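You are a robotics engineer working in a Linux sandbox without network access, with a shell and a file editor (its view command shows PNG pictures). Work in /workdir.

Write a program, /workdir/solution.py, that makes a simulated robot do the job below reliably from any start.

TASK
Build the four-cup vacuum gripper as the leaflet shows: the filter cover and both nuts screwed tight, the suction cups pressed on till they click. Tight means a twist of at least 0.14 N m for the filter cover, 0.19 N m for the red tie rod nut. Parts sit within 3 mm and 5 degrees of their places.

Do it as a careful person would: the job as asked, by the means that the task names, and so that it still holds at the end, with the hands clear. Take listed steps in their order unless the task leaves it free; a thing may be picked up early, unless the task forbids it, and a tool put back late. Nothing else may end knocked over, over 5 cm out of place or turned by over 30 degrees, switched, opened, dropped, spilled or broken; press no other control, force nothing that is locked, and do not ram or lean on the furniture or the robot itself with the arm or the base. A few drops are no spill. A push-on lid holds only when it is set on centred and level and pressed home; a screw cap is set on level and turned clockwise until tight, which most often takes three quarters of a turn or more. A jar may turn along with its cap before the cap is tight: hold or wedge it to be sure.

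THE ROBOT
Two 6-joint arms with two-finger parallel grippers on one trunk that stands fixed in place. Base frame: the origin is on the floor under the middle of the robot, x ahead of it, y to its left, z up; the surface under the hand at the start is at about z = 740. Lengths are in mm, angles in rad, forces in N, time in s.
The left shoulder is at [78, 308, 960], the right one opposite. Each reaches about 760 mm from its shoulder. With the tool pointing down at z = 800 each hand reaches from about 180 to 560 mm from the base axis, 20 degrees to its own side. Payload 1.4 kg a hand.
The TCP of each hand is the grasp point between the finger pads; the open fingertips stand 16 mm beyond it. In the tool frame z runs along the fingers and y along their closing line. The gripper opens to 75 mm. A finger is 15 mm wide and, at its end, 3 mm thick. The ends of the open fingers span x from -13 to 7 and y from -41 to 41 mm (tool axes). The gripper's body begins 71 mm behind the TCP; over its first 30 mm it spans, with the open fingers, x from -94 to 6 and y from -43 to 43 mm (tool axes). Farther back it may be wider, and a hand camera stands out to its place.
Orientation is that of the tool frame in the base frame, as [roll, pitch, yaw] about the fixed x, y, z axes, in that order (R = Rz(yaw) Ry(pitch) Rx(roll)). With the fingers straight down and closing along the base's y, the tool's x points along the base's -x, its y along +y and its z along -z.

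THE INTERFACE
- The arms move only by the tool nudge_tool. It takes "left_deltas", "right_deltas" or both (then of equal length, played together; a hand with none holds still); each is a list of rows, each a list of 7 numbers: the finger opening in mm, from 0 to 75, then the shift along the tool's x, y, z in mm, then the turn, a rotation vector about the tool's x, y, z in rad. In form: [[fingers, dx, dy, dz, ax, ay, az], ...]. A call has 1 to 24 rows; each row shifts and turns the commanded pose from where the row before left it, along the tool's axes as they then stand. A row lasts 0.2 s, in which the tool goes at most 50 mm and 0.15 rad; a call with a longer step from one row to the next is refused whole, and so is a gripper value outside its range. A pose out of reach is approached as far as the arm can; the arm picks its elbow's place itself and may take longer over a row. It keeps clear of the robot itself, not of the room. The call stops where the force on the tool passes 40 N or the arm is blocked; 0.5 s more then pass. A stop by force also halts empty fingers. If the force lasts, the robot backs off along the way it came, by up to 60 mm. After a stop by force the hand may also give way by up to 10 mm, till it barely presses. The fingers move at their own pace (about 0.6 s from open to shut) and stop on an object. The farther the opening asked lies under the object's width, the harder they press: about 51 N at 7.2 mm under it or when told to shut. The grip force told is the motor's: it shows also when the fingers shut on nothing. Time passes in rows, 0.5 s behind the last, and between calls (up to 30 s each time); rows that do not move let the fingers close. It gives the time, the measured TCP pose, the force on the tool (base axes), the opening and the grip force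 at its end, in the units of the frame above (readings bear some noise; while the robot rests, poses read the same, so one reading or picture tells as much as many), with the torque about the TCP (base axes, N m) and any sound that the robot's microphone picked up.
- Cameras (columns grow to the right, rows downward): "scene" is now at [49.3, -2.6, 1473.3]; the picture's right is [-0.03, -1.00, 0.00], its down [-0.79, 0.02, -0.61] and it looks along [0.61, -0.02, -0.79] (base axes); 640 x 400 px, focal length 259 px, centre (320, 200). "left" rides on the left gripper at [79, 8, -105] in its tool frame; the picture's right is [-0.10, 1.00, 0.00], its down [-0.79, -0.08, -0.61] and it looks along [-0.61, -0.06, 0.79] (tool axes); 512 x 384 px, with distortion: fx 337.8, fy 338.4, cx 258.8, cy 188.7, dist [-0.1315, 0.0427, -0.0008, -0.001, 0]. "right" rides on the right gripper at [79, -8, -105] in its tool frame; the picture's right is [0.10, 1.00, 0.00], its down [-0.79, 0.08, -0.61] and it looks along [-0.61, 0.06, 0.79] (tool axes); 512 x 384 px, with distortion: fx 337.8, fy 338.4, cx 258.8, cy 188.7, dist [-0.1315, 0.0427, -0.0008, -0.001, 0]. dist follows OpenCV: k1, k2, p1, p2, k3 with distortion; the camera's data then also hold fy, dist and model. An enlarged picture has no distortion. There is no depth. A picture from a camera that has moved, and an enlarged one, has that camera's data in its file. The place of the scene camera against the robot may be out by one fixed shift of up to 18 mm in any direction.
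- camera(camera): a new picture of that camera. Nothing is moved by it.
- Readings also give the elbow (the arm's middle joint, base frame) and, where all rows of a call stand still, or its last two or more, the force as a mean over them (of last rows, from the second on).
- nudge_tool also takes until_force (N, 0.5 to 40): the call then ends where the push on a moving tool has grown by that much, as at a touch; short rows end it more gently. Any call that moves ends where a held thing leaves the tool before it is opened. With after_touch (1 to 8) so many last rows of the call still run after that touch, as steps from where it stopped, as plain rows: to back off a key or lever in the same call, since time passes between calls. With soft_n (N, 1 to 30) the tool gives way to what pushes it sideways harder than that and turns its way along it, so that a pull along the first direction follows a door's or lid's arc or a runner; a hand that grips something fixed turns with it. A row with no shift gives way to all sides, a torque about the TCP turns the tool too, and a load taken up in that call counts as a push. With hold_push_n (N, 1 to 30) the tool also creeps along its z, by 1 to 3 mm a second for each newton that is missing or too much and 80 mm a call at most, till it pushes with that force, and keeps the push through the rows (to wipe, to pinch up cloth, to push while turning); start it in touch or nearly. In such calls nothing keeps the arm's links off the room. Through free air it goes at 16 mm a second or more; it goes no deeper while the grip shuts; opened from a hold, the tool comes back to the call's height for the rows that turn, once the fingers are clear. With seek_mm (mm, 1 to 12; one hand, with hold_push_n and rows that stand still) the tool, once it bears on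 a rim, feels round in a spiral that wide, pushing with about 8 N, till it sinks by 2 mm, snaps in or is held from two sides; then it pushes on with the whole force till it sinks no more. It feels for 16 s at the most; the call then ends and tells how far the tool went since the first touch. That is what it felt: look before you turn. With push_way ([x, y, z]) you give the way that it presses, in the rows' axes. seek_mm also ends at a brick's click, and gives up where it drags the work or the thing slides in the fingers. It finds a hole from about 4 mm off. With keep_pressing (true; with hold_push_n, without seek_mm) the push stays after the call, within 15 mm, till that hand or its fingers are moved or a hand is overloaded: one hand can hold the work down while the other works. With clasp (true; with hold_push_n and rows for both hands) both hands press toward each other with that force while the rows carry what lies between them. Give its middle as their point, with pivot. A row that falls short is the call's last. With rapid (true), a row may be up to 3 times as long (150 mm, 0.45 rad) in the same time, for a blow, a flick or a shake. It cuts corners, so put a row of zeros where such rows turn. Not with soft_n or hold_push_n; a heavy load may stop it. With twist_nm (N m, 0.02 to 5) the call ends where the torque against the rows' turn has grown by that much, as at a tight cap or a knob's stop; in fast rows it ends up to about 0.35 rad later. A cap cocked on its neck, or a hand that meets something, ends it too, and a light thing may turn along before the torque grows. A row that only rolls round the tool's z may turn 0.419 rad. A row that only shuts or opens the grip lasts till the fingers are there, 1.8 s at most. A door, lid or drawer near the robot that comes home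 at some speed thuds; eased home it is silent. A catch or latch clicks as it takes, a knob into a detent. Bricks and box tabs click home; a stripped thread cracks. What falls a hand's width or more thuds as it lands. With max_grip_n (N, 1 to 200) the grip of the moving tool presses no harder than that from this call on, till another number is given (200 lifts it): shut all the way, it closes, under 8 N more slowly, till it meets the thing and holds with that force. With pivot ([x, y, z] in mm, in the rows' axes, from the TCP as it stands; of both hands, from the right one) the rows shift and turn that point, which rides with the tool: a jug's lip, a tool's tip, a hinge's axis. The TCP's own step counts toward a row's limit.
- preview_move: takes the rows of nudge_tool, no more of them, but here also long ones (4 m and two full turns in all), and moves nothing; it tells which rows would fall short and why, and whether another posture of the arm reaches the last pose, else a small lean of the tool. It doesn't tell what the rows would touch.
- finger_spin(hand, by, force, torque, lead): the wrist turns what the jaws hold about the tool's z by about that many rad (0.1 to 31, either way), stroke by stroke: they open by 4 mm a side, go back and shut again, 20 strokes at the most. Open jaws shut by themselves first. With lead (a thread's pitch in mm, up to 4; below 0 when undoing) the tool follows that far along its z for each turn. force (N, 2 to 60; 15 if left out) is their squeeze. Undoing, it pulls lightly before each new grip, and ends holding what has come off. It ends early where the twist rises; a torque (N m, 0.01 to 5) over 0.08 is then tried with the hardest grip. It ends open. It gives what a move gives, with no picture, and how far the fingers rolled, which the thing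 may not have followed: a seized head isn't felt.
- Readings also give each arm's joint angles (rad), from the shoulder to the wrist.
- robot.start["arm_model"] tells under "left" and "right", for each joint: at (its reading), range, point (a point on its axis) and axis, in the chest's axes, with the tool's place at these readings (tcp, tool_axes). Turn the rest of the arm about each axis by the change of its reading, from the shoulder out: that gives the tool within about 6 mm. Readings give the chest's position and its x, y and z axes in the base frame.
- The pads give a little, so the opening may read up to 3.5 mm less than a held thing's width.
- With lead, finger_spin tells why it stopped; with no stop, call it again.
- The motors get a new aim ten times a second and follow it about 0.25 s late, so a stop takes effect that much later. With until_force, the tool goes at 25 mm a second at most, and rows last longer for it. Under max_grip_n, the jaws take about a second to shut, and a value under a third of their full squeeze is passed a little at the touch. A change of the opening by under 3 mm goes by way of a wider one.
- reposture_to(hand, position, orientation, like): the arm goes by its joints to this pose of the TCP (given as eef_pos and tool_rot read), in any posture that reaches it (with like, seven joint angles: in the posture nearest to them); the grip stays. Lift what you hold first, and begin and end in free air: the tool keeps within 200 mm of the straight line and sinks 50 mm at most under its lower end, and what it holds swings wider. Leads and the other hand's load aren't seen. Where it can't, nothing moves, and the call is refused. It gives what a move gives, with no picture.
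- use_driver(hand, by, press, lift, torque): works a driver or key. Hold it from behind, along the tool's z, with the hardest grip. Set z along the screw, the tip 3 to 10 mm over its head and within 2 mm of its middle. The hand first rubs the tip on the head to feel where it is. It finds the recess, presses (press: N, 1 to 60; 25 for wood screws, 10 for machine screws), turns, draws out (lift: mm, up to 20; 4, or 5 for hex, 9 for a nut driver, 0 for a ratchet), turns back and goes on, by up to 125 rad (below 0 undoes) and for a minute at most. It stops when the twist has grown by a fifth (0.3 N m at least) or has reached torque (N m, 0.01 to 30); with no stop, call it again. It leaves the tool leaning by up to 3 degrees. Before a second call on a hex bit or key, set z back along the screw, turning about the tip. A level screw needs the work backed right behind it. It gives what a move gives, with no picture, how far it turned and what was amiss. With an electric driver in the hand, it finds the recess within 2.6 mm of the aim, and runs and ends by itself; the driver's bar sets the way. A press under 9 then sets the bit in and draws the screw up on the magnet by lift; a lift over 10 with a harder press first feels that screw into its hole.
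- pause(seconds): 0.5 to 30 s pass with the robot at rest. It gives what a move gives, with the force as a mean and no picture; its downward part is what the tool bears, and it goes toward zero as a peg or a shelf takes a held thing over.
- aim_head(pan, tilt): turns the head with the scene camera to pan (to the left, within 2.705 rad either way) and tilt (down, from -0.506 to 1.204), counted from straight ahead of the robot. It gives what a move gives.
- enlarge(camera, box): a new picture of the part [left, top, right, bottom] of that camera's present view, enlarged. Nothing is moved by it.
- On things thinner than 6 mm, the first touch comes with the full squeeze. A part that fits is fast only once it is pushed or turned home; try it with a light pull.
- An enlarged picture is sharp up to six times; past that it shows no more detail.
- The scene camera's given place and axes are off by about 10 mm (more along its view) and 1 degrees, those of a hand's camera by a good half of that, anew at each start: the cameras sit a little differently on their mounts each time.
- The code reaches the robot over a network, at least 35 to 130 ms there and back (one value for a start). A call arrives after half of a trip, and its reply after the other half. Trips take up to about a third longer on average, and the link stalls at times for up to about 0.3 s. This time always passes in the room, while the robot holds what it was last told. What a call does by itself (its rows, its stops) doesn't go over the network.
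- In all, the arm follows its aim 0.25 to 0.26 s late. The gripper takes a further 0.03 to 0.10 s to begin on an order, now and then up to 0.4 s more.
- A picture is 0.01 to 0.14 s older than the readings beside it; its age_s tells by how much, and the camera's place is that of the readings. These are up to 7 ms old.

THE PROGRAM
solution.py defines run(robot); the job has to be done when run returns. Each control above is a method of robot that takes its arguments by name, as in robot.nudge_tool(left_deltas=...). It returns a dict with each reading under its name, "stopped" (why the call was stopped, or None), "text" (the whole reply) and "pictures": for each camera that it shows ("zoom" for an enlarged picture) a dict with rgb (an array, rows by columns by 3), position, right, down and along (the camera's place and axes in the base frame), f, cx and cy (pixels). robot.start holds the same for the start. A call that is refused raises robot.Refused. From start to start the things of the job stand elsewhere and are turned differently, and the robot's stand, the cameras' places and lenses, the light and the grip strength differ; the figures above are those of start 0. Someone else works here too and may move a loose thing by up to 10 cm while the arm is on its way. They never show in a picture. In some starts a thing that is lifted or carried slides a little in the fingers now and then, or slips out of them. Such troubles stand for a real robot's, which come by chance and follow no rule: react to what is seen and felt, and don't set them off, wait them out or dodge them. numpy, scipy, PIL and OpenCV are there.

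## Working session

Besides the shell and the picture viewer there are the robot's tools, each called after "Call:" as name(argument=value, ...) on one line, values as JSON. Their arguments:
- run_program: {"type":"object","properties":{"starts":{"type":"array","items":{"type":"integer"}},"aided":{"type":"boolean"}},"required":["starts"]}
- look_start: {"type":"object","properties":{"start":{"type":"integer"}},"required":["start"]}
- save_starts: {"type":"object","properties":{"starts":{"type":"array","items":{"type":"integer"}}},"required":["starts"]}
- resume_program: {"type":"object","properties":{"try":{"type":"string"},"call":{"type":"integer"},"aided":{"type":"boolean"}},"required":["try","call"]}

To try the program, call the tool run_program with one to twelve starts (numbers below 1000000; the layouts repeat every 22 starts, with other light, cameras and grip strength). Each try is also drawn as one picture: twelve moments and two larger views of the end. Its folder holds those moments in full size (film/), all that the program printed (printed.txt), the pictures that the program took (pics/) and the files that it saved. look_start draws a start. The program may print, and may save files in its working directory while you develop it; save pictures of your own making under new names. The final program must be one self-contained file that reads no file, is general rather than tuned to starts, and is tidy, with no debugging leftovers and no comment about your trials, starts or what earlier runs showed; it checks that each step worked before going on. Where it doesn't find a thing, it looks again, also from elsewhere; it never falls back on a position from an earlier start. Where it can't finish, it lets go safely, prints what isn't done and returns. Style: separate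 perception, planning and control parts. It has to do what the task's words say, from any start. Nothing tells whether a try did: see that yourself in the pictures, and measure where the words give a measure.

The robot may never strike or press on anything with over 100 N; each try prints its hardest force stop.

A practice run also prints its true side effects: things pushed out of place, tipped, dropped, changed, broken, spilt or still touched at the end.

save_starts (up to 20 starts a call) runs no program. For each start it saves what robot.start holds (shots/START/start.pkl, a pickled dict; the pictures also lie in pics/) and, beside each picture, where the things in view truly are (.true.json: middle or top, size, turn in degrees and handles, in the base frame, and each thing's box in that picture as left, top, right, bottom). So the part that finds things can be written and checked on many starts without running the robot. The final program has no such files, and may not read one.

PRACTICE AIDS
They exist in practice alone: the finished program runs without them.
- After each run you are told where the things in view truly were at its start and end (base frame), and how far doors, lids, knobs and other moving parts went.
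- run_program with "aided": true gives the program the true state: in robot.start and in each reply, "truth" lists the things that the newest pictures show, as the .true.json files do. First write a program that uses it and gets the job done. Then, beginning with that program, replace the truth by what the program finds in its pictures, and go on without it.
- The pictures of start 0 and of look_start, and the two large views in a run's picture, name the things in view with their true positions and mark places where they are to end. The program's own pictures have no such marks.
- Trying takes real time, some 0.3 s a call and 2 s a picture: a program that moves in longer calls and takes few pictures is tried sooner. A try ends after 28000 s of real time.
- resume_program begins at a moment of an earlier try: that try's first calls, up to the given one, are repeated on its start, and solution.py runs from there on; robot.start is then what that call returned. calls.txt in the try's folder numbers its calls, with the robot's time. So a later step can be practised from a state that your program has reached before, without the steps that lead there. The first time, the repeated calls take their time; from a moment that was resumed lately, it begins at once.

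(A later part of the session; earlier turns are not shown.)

```bash
cd /workdir && wc -l src/*.py && cat src/a_base.py src/b_solids.py src/c_parts.py
```

```text
   197 src/a_base.py
   176 src/b_solids.py
   183 src/c_parts.py
   215 src/d_view.py
   391 src/e_find.py
   121 src/f_calibrate.py
   176 src/g_world.py
   488 src/h_plan.py
   196 src/i_control.py
   270 src/j_job.py
   334 src/k_build.py
  2747 total
"""Builds the four-cup vacuum gripper of the leaflet with two arms and three cameras."""
import collections
import functools
import itertools
import math

import cv2
import numpy as np
from scipy.optimize import least_squares
from scipy.spatial import ConvexHull
from scipy.spatial.distance import cdist
from scipy.spatial.transform import Rotation

# ======================================================================================
# Geometry helpers
# ======================================================================================

UP = np.array([0.0, 0.0, 1.0])
RAD = math.pi / 180


def vec(*values):
    return np.array(values, float)


def unit(v):
    return np.asarray(v, float) / max(np.linalg.norm(v), 1e-12)


def norm(v):
    return float(np.linalg.norm(v))


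def wrap(angle):
    return (angle + math.pi) % (2 * math.pi) - math.pi


def rot(rotvec):
    return cv2.Rodrigues(np.asarray(rotvec, float).reshape(3, 1))[0]


def rotvec(matrix):
    return Rotation.from_matrix(matrix).as_rotvec()


def rot_z(angle):
    c, s = math.cos(angle), math.sin(angle)
    return np.array([[c, -s, 0], [s, c, 0], [0, 0, 1.0]])


def rot_y(angle):
    c, s = math.cos(angle), math.sin(angle)
    return np.array([[c, 0, s], [0, 1.0, 0], [-s, 0, c]])


def rot_x(angle):
    c, s = math.cos(angle), math.sin(angle)
    return np.array([[1.0, 0, 0], [0, c, -s], [0, s, c]])


def angle_between(a, b):
    return math.atan2(norm(np.cross(a, b)), float(np.dot(a, b)))


def turn_onto(a, b):
    """The smallest rotation that takes direction a to direction b."""
    axis = np.cross(a, b)
    if norm(axis) < 1e-9:
        axis = np.cross(a, vec(1, 0.01, 0.02))
    return rot(unit(axis) * angle_between(a, b))


def heading(angle):
    return vec(math.cos(angle), math.sin(angle), 0)


def azimuth(v):
    return math.atan2(v[1], v[0])


class Pose:
    """A rigid transform: rotation matrix R and position p."""

    def __init__(self, R=None, p=None):
        self.R = np.eye(3) if R is None else np.array(R, float)
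        self.p = np.zeros(3) if p is None else np.array(p, float)

    def __mul__(self, other):
        return Pose(self.R @ other.R, self.R @ other.p + self.p)

    def __call__(self, points):
        return np.asarray(points, float) @ self.R.T + self.p

    @property
    def axis(self):
        return self.R[:, 2]

    @property
    def yaw(self):
        return azimuth(self.R[:, 0])

    def inv(self):
        return Pose(self.R.T, -self.R.T @ self.p)

    def shifted(self, shift):
        return Pose(self.R, self.p + shift)

    def nudged(self, twist):
        """Shifted by twist[:3] and turned about its own origin by twist[3:], in the outer axes."""
        return Pose(rot(twist[3:]) @ self.R, self.p + twist[:3])

    def turned_about(self, R, point):
        return Pose(R @ self.R, R @ (self.p - point) + point)

    def twist_to(self, other):
        return np.r_[other.p - self.p, rotvec(other.R @ self.R.T)]


def tool_axes(direction, lean):
    """Tool orientation with a level closing line: the fingers point down, leaning by `lean`
    toward the azimuth `direction`, and the camera sits on the side opposite to `direction`."""
    return rot_z(direction) @ rot_y(-lean) @ np.diag([-1.0, 1.0, -1.0])


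# ======================================================================================
# Arm kinematics
# ======================================================================================

SIDE = {'left': 1.0, 'right': -1.0}
SHOULDER_X, SHOULDER_Y, SHOULDER_Z, SHOULDER_OUT = 60.0, 300.0, 960.0, 20.0
UPPER_ARM, FOREARM, WRIST_DROP = 264.0, (245.0, 60.0), 74.0
TOOL_OFFSET, TOOL_LENGTH = 44.0, 166.3
JOINT_LOW = vec(-1.3, -1.2, 0.33, -1.535, 0.2, -2.059)
JOINT_HIGH = vec(1.7, 2.0, 2.9, 1.535, 2.94, 2.059)
JOINT_STIFFNESS = vec(80, 80, 80, 10, 10, 10)


def shoulder(hand):
    return vec(SHOULDER_X, SIDE[hand] * SHOULDER_Y, SHOULDER_Z)


def arm_frames(hand, q):
    """The frames behind the six joints, and the tool pose last."""
    s = SIDE[hand]
    steps = [Pose(rot_z(-s * q[0]), shoulder(hand)),
             Pose(rot_y(q[1]), (SHOULDER_OUT, 0, 0)),
             Pose(rot_y(q[2] - math.pi / 2), (0, 0, UPPER_ARM)),
             Pose(rot_y(q[3] - math.pi / 2), (FOREARM[0], 0, FOREARM[1])),
             Pose(rot_x(s * (q[4] - math.pi / 2)), (0, 0, -WRIST_DROP)),
             Pose(rot_z(s * q[5])),
             Pose(np.diag([-1.0, 1.0, -1.0]), (-TOOL_OFFSET, 0, -TOOL_LENGTH))]
    return list(itertools.accumulate(steps, lambda a, b: a * b))


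def tool_pose(hand, q):
    return arm_frames(hand, q)[-1]


def tool_poses(hand, q):
    """As tool_pose, for a stack of joint readings: the rotations and the positions."""
    s = SIDE[hand]
    swing, upper, lower, pitch = -s * q[:, 0], q[:, 1], q[:, 1] + q[:, 2] - math.pi / 2, q[:, 1:4].sum(1) - math.pi
    wrist = Rotation.from_euler('ZYX', np.c_[swing, pitch, s * (q[:, 4] - math.pi / 2)])
    R = (wrist * Rotation.from_rotvec(s * q[:, 5:] * UP)).as_matrix() * (-1, 1, -1)
    out = SHOULDER_OUT + UPPER_ARM * np.sin(upper) + FOREARM[0] * np.cos(lower) + FOREARM[1] * np.sin(lower) - WRIST_DROP * np.sin(pitch)
    up = UPPER_ARM * np.cos(upper) - FOREARM[0] * np.sin(lower) + FOREARM[1] * np.cos(lower) - WRIST_DROP * np.cos(pitch)
    return R, shoulder(hand) + np.c_[out * np.cos(swing), out * np.sin(swing), up] + R @ (TOOL_OFFSET, 0, TOOL_LENGTH)


def joints_for(hand, R, p):
    """Elbow-up joint angles for one tool pose or a stack of them, whatever their limits; NaN where the arm is too short."""
    s = SIDE[hand]
    wrist = R @ (-TOOL_OFFSET, 0, -TOOL_LENGTH) + p - shoulder(hand)
    swing = np.arctan2(wrist[..., 1], wrist[..., 0])
    cos, sin = np.cos(swing)[..., None], np.sin(swing)[..., None]
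    ahead, aside = cos * R[..., 0, :] + sin * R[..., 1, :], cos * R[..., 1, :] - sin * R[..., 0, :]
    pitch = np.arctan2(-ahead[..., 2], -R[..., 2, 2])
    side_tilt, roll = np.arcsin(np.clip(aside[..., 2], -1, 1)), np.arctan2(-aside[..., 0], aside[..., 1])
    x = np.hypot(wrist[..., 0], wrist[..., 1]) - SHOULDER_OUT + WRIST_DROP * np.sin(pitch)
    z = wrist[..., 2] + WRIST_DROP * np.cos(pitch)
    span, forearm = np.hypot(x, z), math.hypot(*FOREARM)
    span = np.where((span > 100) & (span < UPPER_ARM + forearm), span, np.nan)
    upper = np.arctan2(x, z) - np.arccos((UPPER_ARM ** 2 + span ** 2 - forearm ** 2) / (2 * UPPER_ARM * span))
    lower = math.atan2(FOREARM[1], FOREARM[0]) - np.arctan2(z - UPPER_ARM * np.cos(upper), x - UPPER_ARM * np.sin(upper))
    return np.stack([-s * swing, upper, lower - upper + math.pi / 2, wrap(pitch - lower + math.pi / 2),
                     s * side_tilt + math.pi / 2, s * roll], axis=-1)


def joint_slack(q):
    """How far the joint that is nearest to a limit is from it; negative beyond the limits or out of reach."""
    return np.nan_to_num(np.minimum(q - JOINT_LOW, JOINT_HIGH - q).min(-1), nan=-1.0)


def giving(hand, q, force):
    """How far the soft joints give way under a force at the TCP."""
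    jacobian = np.array([tool_pose(hand, q + 1e-3 * step).p - tool_pose(hand, q).p for step in np.eye(6)])
    return jacobian @ force / JOINT_STIFFNESS


# ======================================================================================
# Solid models: what the parts look like from a given eye point
# ======================================================================================

NOTHING, GREEN, BEIGE, METAL, MIRROR, WIRE, WHITE, HOLE, BLACK, BRASS, RED, TEAL, BLUE, PAPER = range(14)


class Shape:
    """A rigid solid made of upright cones and convex blocks, with the edges a camera can see."""

    def __init__(self):
        self.cones, self.blocks, self.rings, self.lines = [], [], [], []
        self._tables = None

    def lathe(self, profile, material, at=(0.0, 0.0), smooth=()):
        """A solid of revolution. The profile runs outward, up and inward again as (r, z) or
        (r, z, material of the stretch that ends there); corners listed in smooth show no ring."""
        for k, (a, b) in enumerate(zip(profile, profile[1:])):
            self.cones.append((*at, a[0], a[1], b[0], b[1], b[2] if len(b) > 2 else material))
        for k, corner in enumerate(profile):
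            if corner[0] > 0 and k not in smooth:
                self.rings.append((*at, corner[0], corner[1]))
        return self

    def block(self, corners, material):
        hull = ConvexHull(np.array(corners, float))
        self.blocks.append((np.unique(hull.equations.round(6), axis=0), material, hull.points[hull.vertices]))
        return self

    def prism(self, outline, z0, z1, material, sharp=True):
        self.block([(x, y, z) for x, y in outline for z in (z0, z1)], material)
        for a, b in zip(outline, outline[1:] + outline[:1]):
            self.lines += [((*a, z), (*b, z)) for z in (z0, z1)]
            if sharp:
                self.lines.append(((*a, z0), (*a, z1)))
        return self

    def box(self, length, width, z0, z1, material):
        x, y = length / 2, width / 2
        return self.prism([(-x, -y), (x, -y), (x, y), (-x, y)], z0, z1, material)

    def bore(self, x, radius, z, material=HOLE):
        """A hole in a flat top, seen as a dark disc."""
        return self.lathe([(radius, z + 0.02), (0, z + 0.02)], material, (x, 0.0))

    def join(self, other, shift):
        x, y, z = shift
        self.cones += [tuple(np.add(cone, (x, y, 0, z, 0, z, 0))) for cone in other.cones]
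        self.rings += [tuple(np.add(ring, (x, y, 0, z))) for ring in other.rings]
        self.lines += [np.add(line, shift) for line in other.lines]
        for _, material, corners in other.blocks:
            self.block(corners + shift, material)
        return self

    @property
    def tables(self):
        if self._tables is None:
            cones = np.array(self.cones, float).reshape(-1, 7)
            points = [b[2] for b in self.blocks] + [np.array(l, float) for l in self.lines]
            for sx, sy in ((1, 0), (-1, 0), (0, 1), (0, -1)):
                for r, z in ((2, 3), (4, 5)):
                    points.append(np.c_[cones[:, 0] + sx * cones[:, r], cones[:, 1] + sy * cones[:, r], cones[:, z]])
            points = np.concatenate(points)
            middle = (points.min(0) + points.max(0)) / 2
            self._tables = cones, middle, np.linalg.norm(points - middle, axis=1).max() * 1.05 + 1, points
        return self._tables

    @property
    def middle(self):
        return self.tables[1]

    @property
    def radius(self):
        return self.tables[2]

    @property
    def extremes(self):
        return self.tables[3]

    def box_corners(self):
        return np.array(list(itertools.product(*zip(self.extremes.min(0), self.extremes.max(0)))))

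    def pieces(self):
        """The corners of convex pieces that together cover the solid."""
        circle = np.array([heading(k * math.pi / 8) for k in range(16)])
        return [block[2] for block in self.blocks] + [
            np.r_[(x, y, z0) + r0 * circle, (x, y, z1) + r1 * circle] for x, y, r0, z0, r1, z1, _ in self.cones if z1 > z0]

    def cast(self, eye, rays):
        """Distance along each unit ray to the solid (inf where it misses) and the material hit."""
        cones, middle, radius, _ = self.tables
        depth, material = np.full(len(rays), np.inf), np.zeros(len(rays), int)
        ahead = rays @ (middle - eye)
        near = np.flatnonzero((norm(middle - eye) ** 2 - ahead ** 2 < radius ** 2) & (ahead > -radius))
        if not len(near):
            return depth, material
        d = rays[near]
        hits, kinds = [], []
        with np.errstate(all='ignore'):
            if len(cones):
                cx, cy, r0, z0, r1, z1, kind = cones.T
                ox, oy, dx, dy, dz = eye[0] - cx, eye[1] - cy, d[:, :1], d[:, 1:2], d[:, 2:]
                flat = np.abs(z1 - z0) < 1e-6
                slope = (r1 - r0) / np.where(flat, 1, z1 - z0)
                r_eye = r0 + slope * (eye[2] - z0)
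                a = dx * dx + dy * dy - (slope * dz) ** 2
                b = ox * dx + oy * dy - r_eye * slope * dz
                root = np.sqrt(b * b - a * (ox * ox + oy * oy - r_eye ** 2))
                best = np.full(a.shape, np.inf)
                for t in ((-b - root) / a, (-b + root) / a):
                    z = eye[2] + t * dz
                    best = np.where((t > 0) & ((z - z0) * (z - z1) <= 0) & (t < best), t, best)
                t = (z0 - eye[2]) / dz
                r = np.hypot(ox + t * dx, oy + t * dy)
                hits.append(np.where(flat, np.where((t > 0) & ((r - r0) * (r - r1) <= 0), t, np.inf), best))
                kinds += list(kind.astype(int))
            for planes, kind, _ in self.blocks:
                rate = d @ planes[:, :3].T
                t = -(planes[:, :3] @ eye + planes[:, 3]) / np.where(rate == 0, 1e-12, rate)
                enter, leave = np.where(rate < 0, t, -np.inf).max(1), np.where(rate >= 0, t, np.inf).min(1)
                hits.append(np.where((enter < leave) & (enter > 0), enter, np.inf)[:, None])
                kinds.append(kind)
        hits = np.concatenate(hits, axis=1)
        first = hits.argmin(1)
        depth[near] = hits[np.arange(len(near)), first]
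        material[near] = np.where(np.isfinite(depth[near]), np.array(kinds)[first], NOTHING)
        return depth, material

    def edges(self, eye, spacing):
        """Points about `spacing` apart on all creases and outlines, and their tangents."""
        lines = list(self.lines)
        for cx, cy, r0, z0, r1, z1, _ in self.cones:
            if z1 - z0 < 1.5:
                continue
            away = math.hypot(eye[0] - cx, eye[1] - cy)
            cosine = (r0 + (r1 - r0) / (z1 - z0) * (eye[2] - z0)) / max(away, 1e-6)
            if abs(cosine) < 1:
                for turn in (math.acos(cosine), -math.acos(cosine)):
                    c, s, _ = heading(math.atan2(eye[1] - cy, eye[0] - cx) + turn)
                    lines.append(((cx + r0 * c, cy + r0 * s, z0), (cx + r1 * c, cy + r1 * s, z1)))
        points, tangents = [], []
        if lines:
            ends = np.array(lines, float)
            span = ends[:, 1] - ends[:, 0]
            length = np.linalg.norm(span, axis=1)
            which, share = spread(length / spacing, 1)
            points.append(ends[which, 0] + share[:, None] * span[which])
            tangents.append((span / length[:, None])[which])
        if self.rings:
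            rings = np.array(self.rings, float)
            which, share = spread(2 * math.pi * rings[:, 2] / spacing, 10)
            (cx, cy, r, z), c, s = rings[which].T, np.cos(2 * math.pi * share), np.sin(2 * math.pi * share)
            points.append(np.c_[cx + r * c, cy + r * s, z])
            tangents.append(np.c_[-s, c, 0 * c])
        return np.concatenate(points), np.concatenate(tangents)


def spread(amounts, least):
    """For each curve so many evenly spread samples: the curve's index and the share along it."""
    counts = np.maximum(np.round(amounts).astype(int), least)
    which = np.repeat(np.arange(len(counts)), counts)
    return which, (np.arange(len(which)) - np.repeat(np.cumsum(counts) - counts, counts) + 0.5) / counts[which]


def cast_all(bodies, eye, rays):
    """The first hit of each ray among (shape, pose) pairs: distance, material, index of the body."""
    depth, material, owner = np.full(len(rays), np.inf), np.zeros(len(rays), int), np.full(len(rays), -1)
    for k, (shape, pose) in enumerate(bodies):
        d, m = shape.cast(pose.R.T @ (eye - pose.p), rays @ pose.R)
        nearer = d < depth
        depth[nearer], material[nearer], owner[nearer] = d[nearer], m[nearer], k
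    return depth, material, owner


# ======================================================================================
# The kit: its parts, its two boards, the places of the leaflet, and the robot's hand
# ======================================================================================

TABLE_Z = 740.0
ROD_X, ROD_TOP, STATIONS = 80.0, 112.0, (-40.0, 40.0, -120.0, 120.0)
BOARD_SIZE, BOARD_TOP = vec(280, 240), 8.0


class Kind:
    """A sort of thing; a round one has its foot at the origin and its axis along z.

    grip         (z, width) of the place where it is held from its top; side_grip, low_grip: from its side, from its foot
    grip_play    how far above that place the fingers may hold it
    free_fall    how far above its seat it may be let go
    waist        (z, height above the ground, tilt) of the point that it rests about when it lies on its side
    steadiness   how far it may be tilted and still settle upright
    torque       the twist from which on it counts as tight, if it has a thread
    squeeze      the force that it is held with
    weight       in N, where it bends the arm
    """

    def __init__(self, name, shape, material, grip=None, waist=None, reversible=False, low_grip=None, side_grip=None,
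                 grip_play=3.5, free_fall=3.5, steadiness=12, torque=0.0, squeeze=20.0, weight=0.0):
        self.name, self.shape, self.material, self.waist, self.reversible = name, shape, material, waist, reversible
        self.grip, self.side_grip, self.low_grip = grip, side_grip or grip, low_grip or side_grip or grip
        self.grip_play, self.free_fall = grip_play, free_fall
        self.steadiness, self.topple_cost, self.torque = steadiness * RAD, 0.5 * (steadiness < 5), torque
        self.squeeze, self.weight = squeeze, weight
        self.height = float(shape.extremes[:, 2].max())

    @property
    def round(self):
        return self.waist is not None

    def grip_place(self, slant):
        """Where it is held by fingers at this angle to its axis."""
        return self.grip if abs(slant) < 57 * RAD else self.side_grip if abs(slant) < 117 * RAD else self.low_grip

    def upright(self, spot, yaw=0.0):
        return Pose(rot_z(yaw), spot)

    def inverted(self, spot):
        return Pose(rot_y(math.pi), spot + self.height * UP)

    def lying(self, spot, yaw):
        z, height, tilt = self.waist
        R = rot_z(yaw) @ rot_y(tilt * RAD)
        return Pose(R, spot + height * UP - z * R[:, 2])


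def flange_shape():
    plate = [(88 + 12 * math.cos(a), 13 + 12 * math.sin(a)) for a in np.linspace(0, 90, 5) * RAD]
    quarter = plate + [(52 * math.cos(a), 52 * math.sin(a)) for a in np.linspace(28.7, 90, 9) * RAD]
    half = quarter + [(-x, y) for x, y in quarter[-2::-1]]
    rim = half + [(-x, -y) for x, y in half]
    shape = Shape().block([(sx * x, sy * y, z) for x, y in plate for sx in (1, -1) for sy in (1, -1) for z in (0, 12)], METAL)
    shape.lathe([(52, 0), (52, 12), (0, 12)], METAL, smooth=(0, 1)).box(72, 38, 12, 28, BLUE)
    shape.lines += [((*a, z), (*b, z)) for a, b in zip(rim, rim[1:] + rim[:1]) for z in (0, 12)]
    shape.lathe([(11.8, 28), (11.8, 34), (10.2, 34), (9, 32.7), (9, 28.1, HOLE), (0, 28.1, HOLE)], BRASS, smooth=(2, 4))
    for x in (-ROD_X, ROD_X):
        shape.lathe([(4, 12), (4, 101), (4.3, 101), (4.3, 110.5), (3, ROD_TOP), (0, ROD_TOP)], MIRROR, (x, 0), smooth=(1, 2, 3))
    for at in itertools.product((-25, 25), (-35, 35)):
        shape.lathe([(3.5, 12), (2.1, 14), (0, 14)], HOLE, at, smooth=(1,))
    return shape


def carrier_shape():
    shape = Shape().box(270, 32, 0, 10, BLACK)
    for x in (-ROD_X, ROD_X):
        shape.lathe([(11, 10), (11, 36), (4.6, 36), (0, 36)], BLACK, (x, 0))
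    for x in STATIONS:
        shape.lathe([(6.45, 10), (6.45, 17.5), (5.6, 17.5), (4.35, 16.1), (0, 16, HOLE)], BRASS, (x, 0), smooth=(2,))
    return shape


def keeper_shape():
    shape = Shape().box(270, 28, 0, 8, METAL)
    for x in (-ROD_X, ROD_X) + STATIONS:
        shape.bore(x, 6.8 if x in STATIONS else 4.7, 8)
    return shape


def board_shape(material, pegs, sockets=()):
    shape = Shape().box(*BOARD_SIZE, 0, BOARD_TOP, material)
    for x, y, radius, top in pegs:
        shape.lathe([(radius, BOARD_TOP), (radius, top), (0, top)], METAL, (x, y))
    for at in sockets:
        shape.lathe([(9.5, BOARD_TOP), (9.5, 26), (4.5, 26), (0, 26, HOLE)], METAL, at)
    return shape


def leaflet_shape():
    sheet = Pose(rot_y(25 * RAD))([(0, -212, 1), (0, 212, 1), (0, 212, 305), (0, -212, 305)])
    shape = Shape().block(np.r_[sheet, sheet + (3, 0, -1)], PAPER)
    shape.lines += [(sheet[k - 1], sheet[k]) for k in range(4)]
    return shape


PEG_ROWS = (-87, -29, 29, 87)
BOARDS = [Kind('green board', board_shape(GREEN, [(100, -80, 3.3, 22), (40, -80, 3.3, 22), (-20, -80, 3.3, 18)]), GREEN),
          Kind('beige board', board_shape(BEIGE, [(35, y, 6, 13) for y in PEG_ROWS] + [(-30, y, 3, 14) for y in PEG_ROWS]
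                                          + [(-92, y, 3.3, 18) for y in (-40, 40)], [(100, y) for y in PEG_ROWS]), BEIGE)]
LEAFLET = Kind('leaflet', leaflet_shape(), PAPER)
FLANGE = Kind('flange', flange_shape(), BLUE, (23, 38), steadiness=3, squeeze=60.0, weight=6.9)
FLANGE_NECK = (35, 23.6)
CARRIER = Kind('carrier bar', carrier_shape(), BLACK, (7, 32), grip_play=4, free_fall=5, steadiness=3, squeeze=60.0, weight=1.3)
KEEPER = Kind('keeper bar', keeper_shape(), METAL, (7, 28), grip_play=4, free_fall=5, steadiness=3, squeeze=60.0, weight=0.8)
FILTER = Kind('filter element', Shape().lathe(
    [(0, 0, HOLE), (4, 0, HOLE), (7.7, 0), (7.7, 2), (8.35, 2), (8.35, 24), (7.7, 24), (7.7, 26), (4, 26), (0, 26, HOLE)],
    WHITE, smooth=(3, 4, 5, 6)), WHITE, (22, 16.2), (13, 8.2, 90), reversible=True)
COVER = Kind('filter cover', Shape().lathe(
    [(0, 0), (12.4, 0, HOLE), (15.5, 0), (15.5, 3), (15.9, 3), (15.9, 18.5), (15.5, 18.5), (15.3, 21), (13.5, 23.5), (0, 23.5)],
    BRASS, smooth=(3, 4, 5, 6, 7)), BRASS, (15, 31.5), (11, 15.8, 90), torque=0.14)
SPACER = Kind('spacer', Shape().lathe(
    [(0, 0), (4.5, 0, HOLE), (10.9, 0), (10.9, 44, MIRROR), (5.75, 44), (4.5, 42.9), (0, 42.9, HOLE)],
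    METAL), METAL, (36, 21.6), (22, 10.9, 90), reversible=True, free_fall=20, steadiness=6)
SPRING = Kind('spring', Shape().lathe(
    [(6.95, 1), (8.7, 1), (8.7, 19), (6.95, 19), (6.95, 1)], WIRE, smooth=(0, 4)), WIRE, (13, 17.4), (10, 8.7, 90), reversible=True, squeeze=45.0)
PLUNGER = Kind('plunger', Shape().lathe(
    [(0, 0), (4, 0, MIRROR), (4, 32.2, MIRROR), (10, 32.2), (10, 37.3), (6, 37.3), (6, 50.9), (4.65, 52.4),
     (3.5, 52.4), (3.5, 59.2), (2.3, 60.5), (0, 60.5)], BRASS), BRASS, (34.7, 20), (34.5, 10.2, 85), steadiness=3, squeeze=45.0)
NUT = Kind('nut', Shape().lathe(
    [(0, 0), (4.3, 0, HOLE), (9, 0), (9, 3), (7.5, 3), (7.5, 18.7), (12.8, 18.7), (12.8, 30.2), (12, 31), (0, 31)],
    RED, smooth=(7,)), RED, (25, 25.2), (19, 12.7, 85), low_grip=(3, 18), torque=0.19)
CUP = Kind('suction cup', Shape().lathe(
    [(0, 0), (3.7, 0, HOLE), (9, 0), (9, 10.2), (8, 11.2), (13.5, 15), (8.1, 18), (16, 23.9), (15.7, 25), (0, 23)],
    TEAL, smooth=(4, 6)), TEAL, (21, 32), (15, 12.9, 72), low_grip=(13.5, 27))


class Slot:
    """The place of one part in the frame of the flange, and the height from which on it is a close fit.
    A part that has slid down a rod or snapped on is captive: it cannot fall off."""

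    def __init__(self, kind, x, z, mouth):
        self.kind, self.at, self.depth, self.captive = kind, vec(x, 0, z), mouth - z, mouth >= ROD_TOP


SLOTS = ([Slot(FILTER, 0, 20, 34), Slot(COVER, 0, 28, 34)]
         + [Slot(SPACER, x, 12, ROD_TOP) for x in (-ROD_X, ROD_X)] + [Slot(CARRIER, 0, 56, ROD_TOP)]
         + [Slot(SPRING, x, 66, 73.5) for x in STATIONS] + [Slot(PLUNGER, x, 53.3, 73.5) for x in STATIONS]
         + [Slot(KEEPER, 0, 92, ROD_TOP)] + [Slot(NUT, x, 100, ROD_TOP) for x in (-ROD_X, ROD_X)]
         + [Slot(CUP, x, 105.7, 113.8) for x in STATIONS])

PAD = vec(-1, 0, 9.5)

# Sections through a finger, in the tool frame: z, near x, far x, thickness, and how far the inner
# face falls back at the near and at the far edge.
FINGER = [(16, 6, -6.7, 2.8, 0, 0), (-11, 6.1, -28.9, 7.6, 0, 0.7), (-44.5, 6.3, -60.6, 21.7, 2, 3.2),
          (-52, 7, -96, 27, 2.5, 4), (-72, 7, -96, 27, 2.5, 4)]


def nominal_mount(hand):
    s = SIDE[hand]
    axes = np.array([[-0.097 * s, 0.995, 0], [-0.787, -0.077 * s, -0.612], [-0.609, -0.06 * s, 0.791]])
    return Pose(Rotation.from_matrix(axes.T).as_matrix(), (79, 8 * s, -105))


def finger_sections(opening, side, margin=0.0):
    return [[(x, side * (opening / 2 + y), z + margin)
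             for x, y in ((near + margin, inner - margin), (near + margin, thick + margin),
                          (far - margin, thick + margin), (far - margin, back - margin))]
            for z, near, far, thick, inner, back in FINGER]


def finger_shape(opening, sections=3, margin=0.0):
    """Both fingers in the tool frame, with those of their edges that stand out in the hand's picture."""
    shape = Shape()
    for side in (-1, 1):
        corners = finger_sections(opening, side, margin)[:sections]
        for a, b in zip(corners, corners[1:]):
            shape.block(a + b, BLACK)
            shape.lines += [(a[1], b[1]), (a[3], b[3])]
        shape.lines += [(corners[0][0], corners[0][1]), (corners[0][0], corners[0][3])]
    return shape


def hand_shape(opening, margin):
    """All of the hand that hides things from its camera."""
    rack = list(itertools.product((-96, 7 + margin), (-70, 70), (-59 + margin, -90)))
    return finger_shape(opening, len(FINGER), margin).block(rack, BLACK)
```

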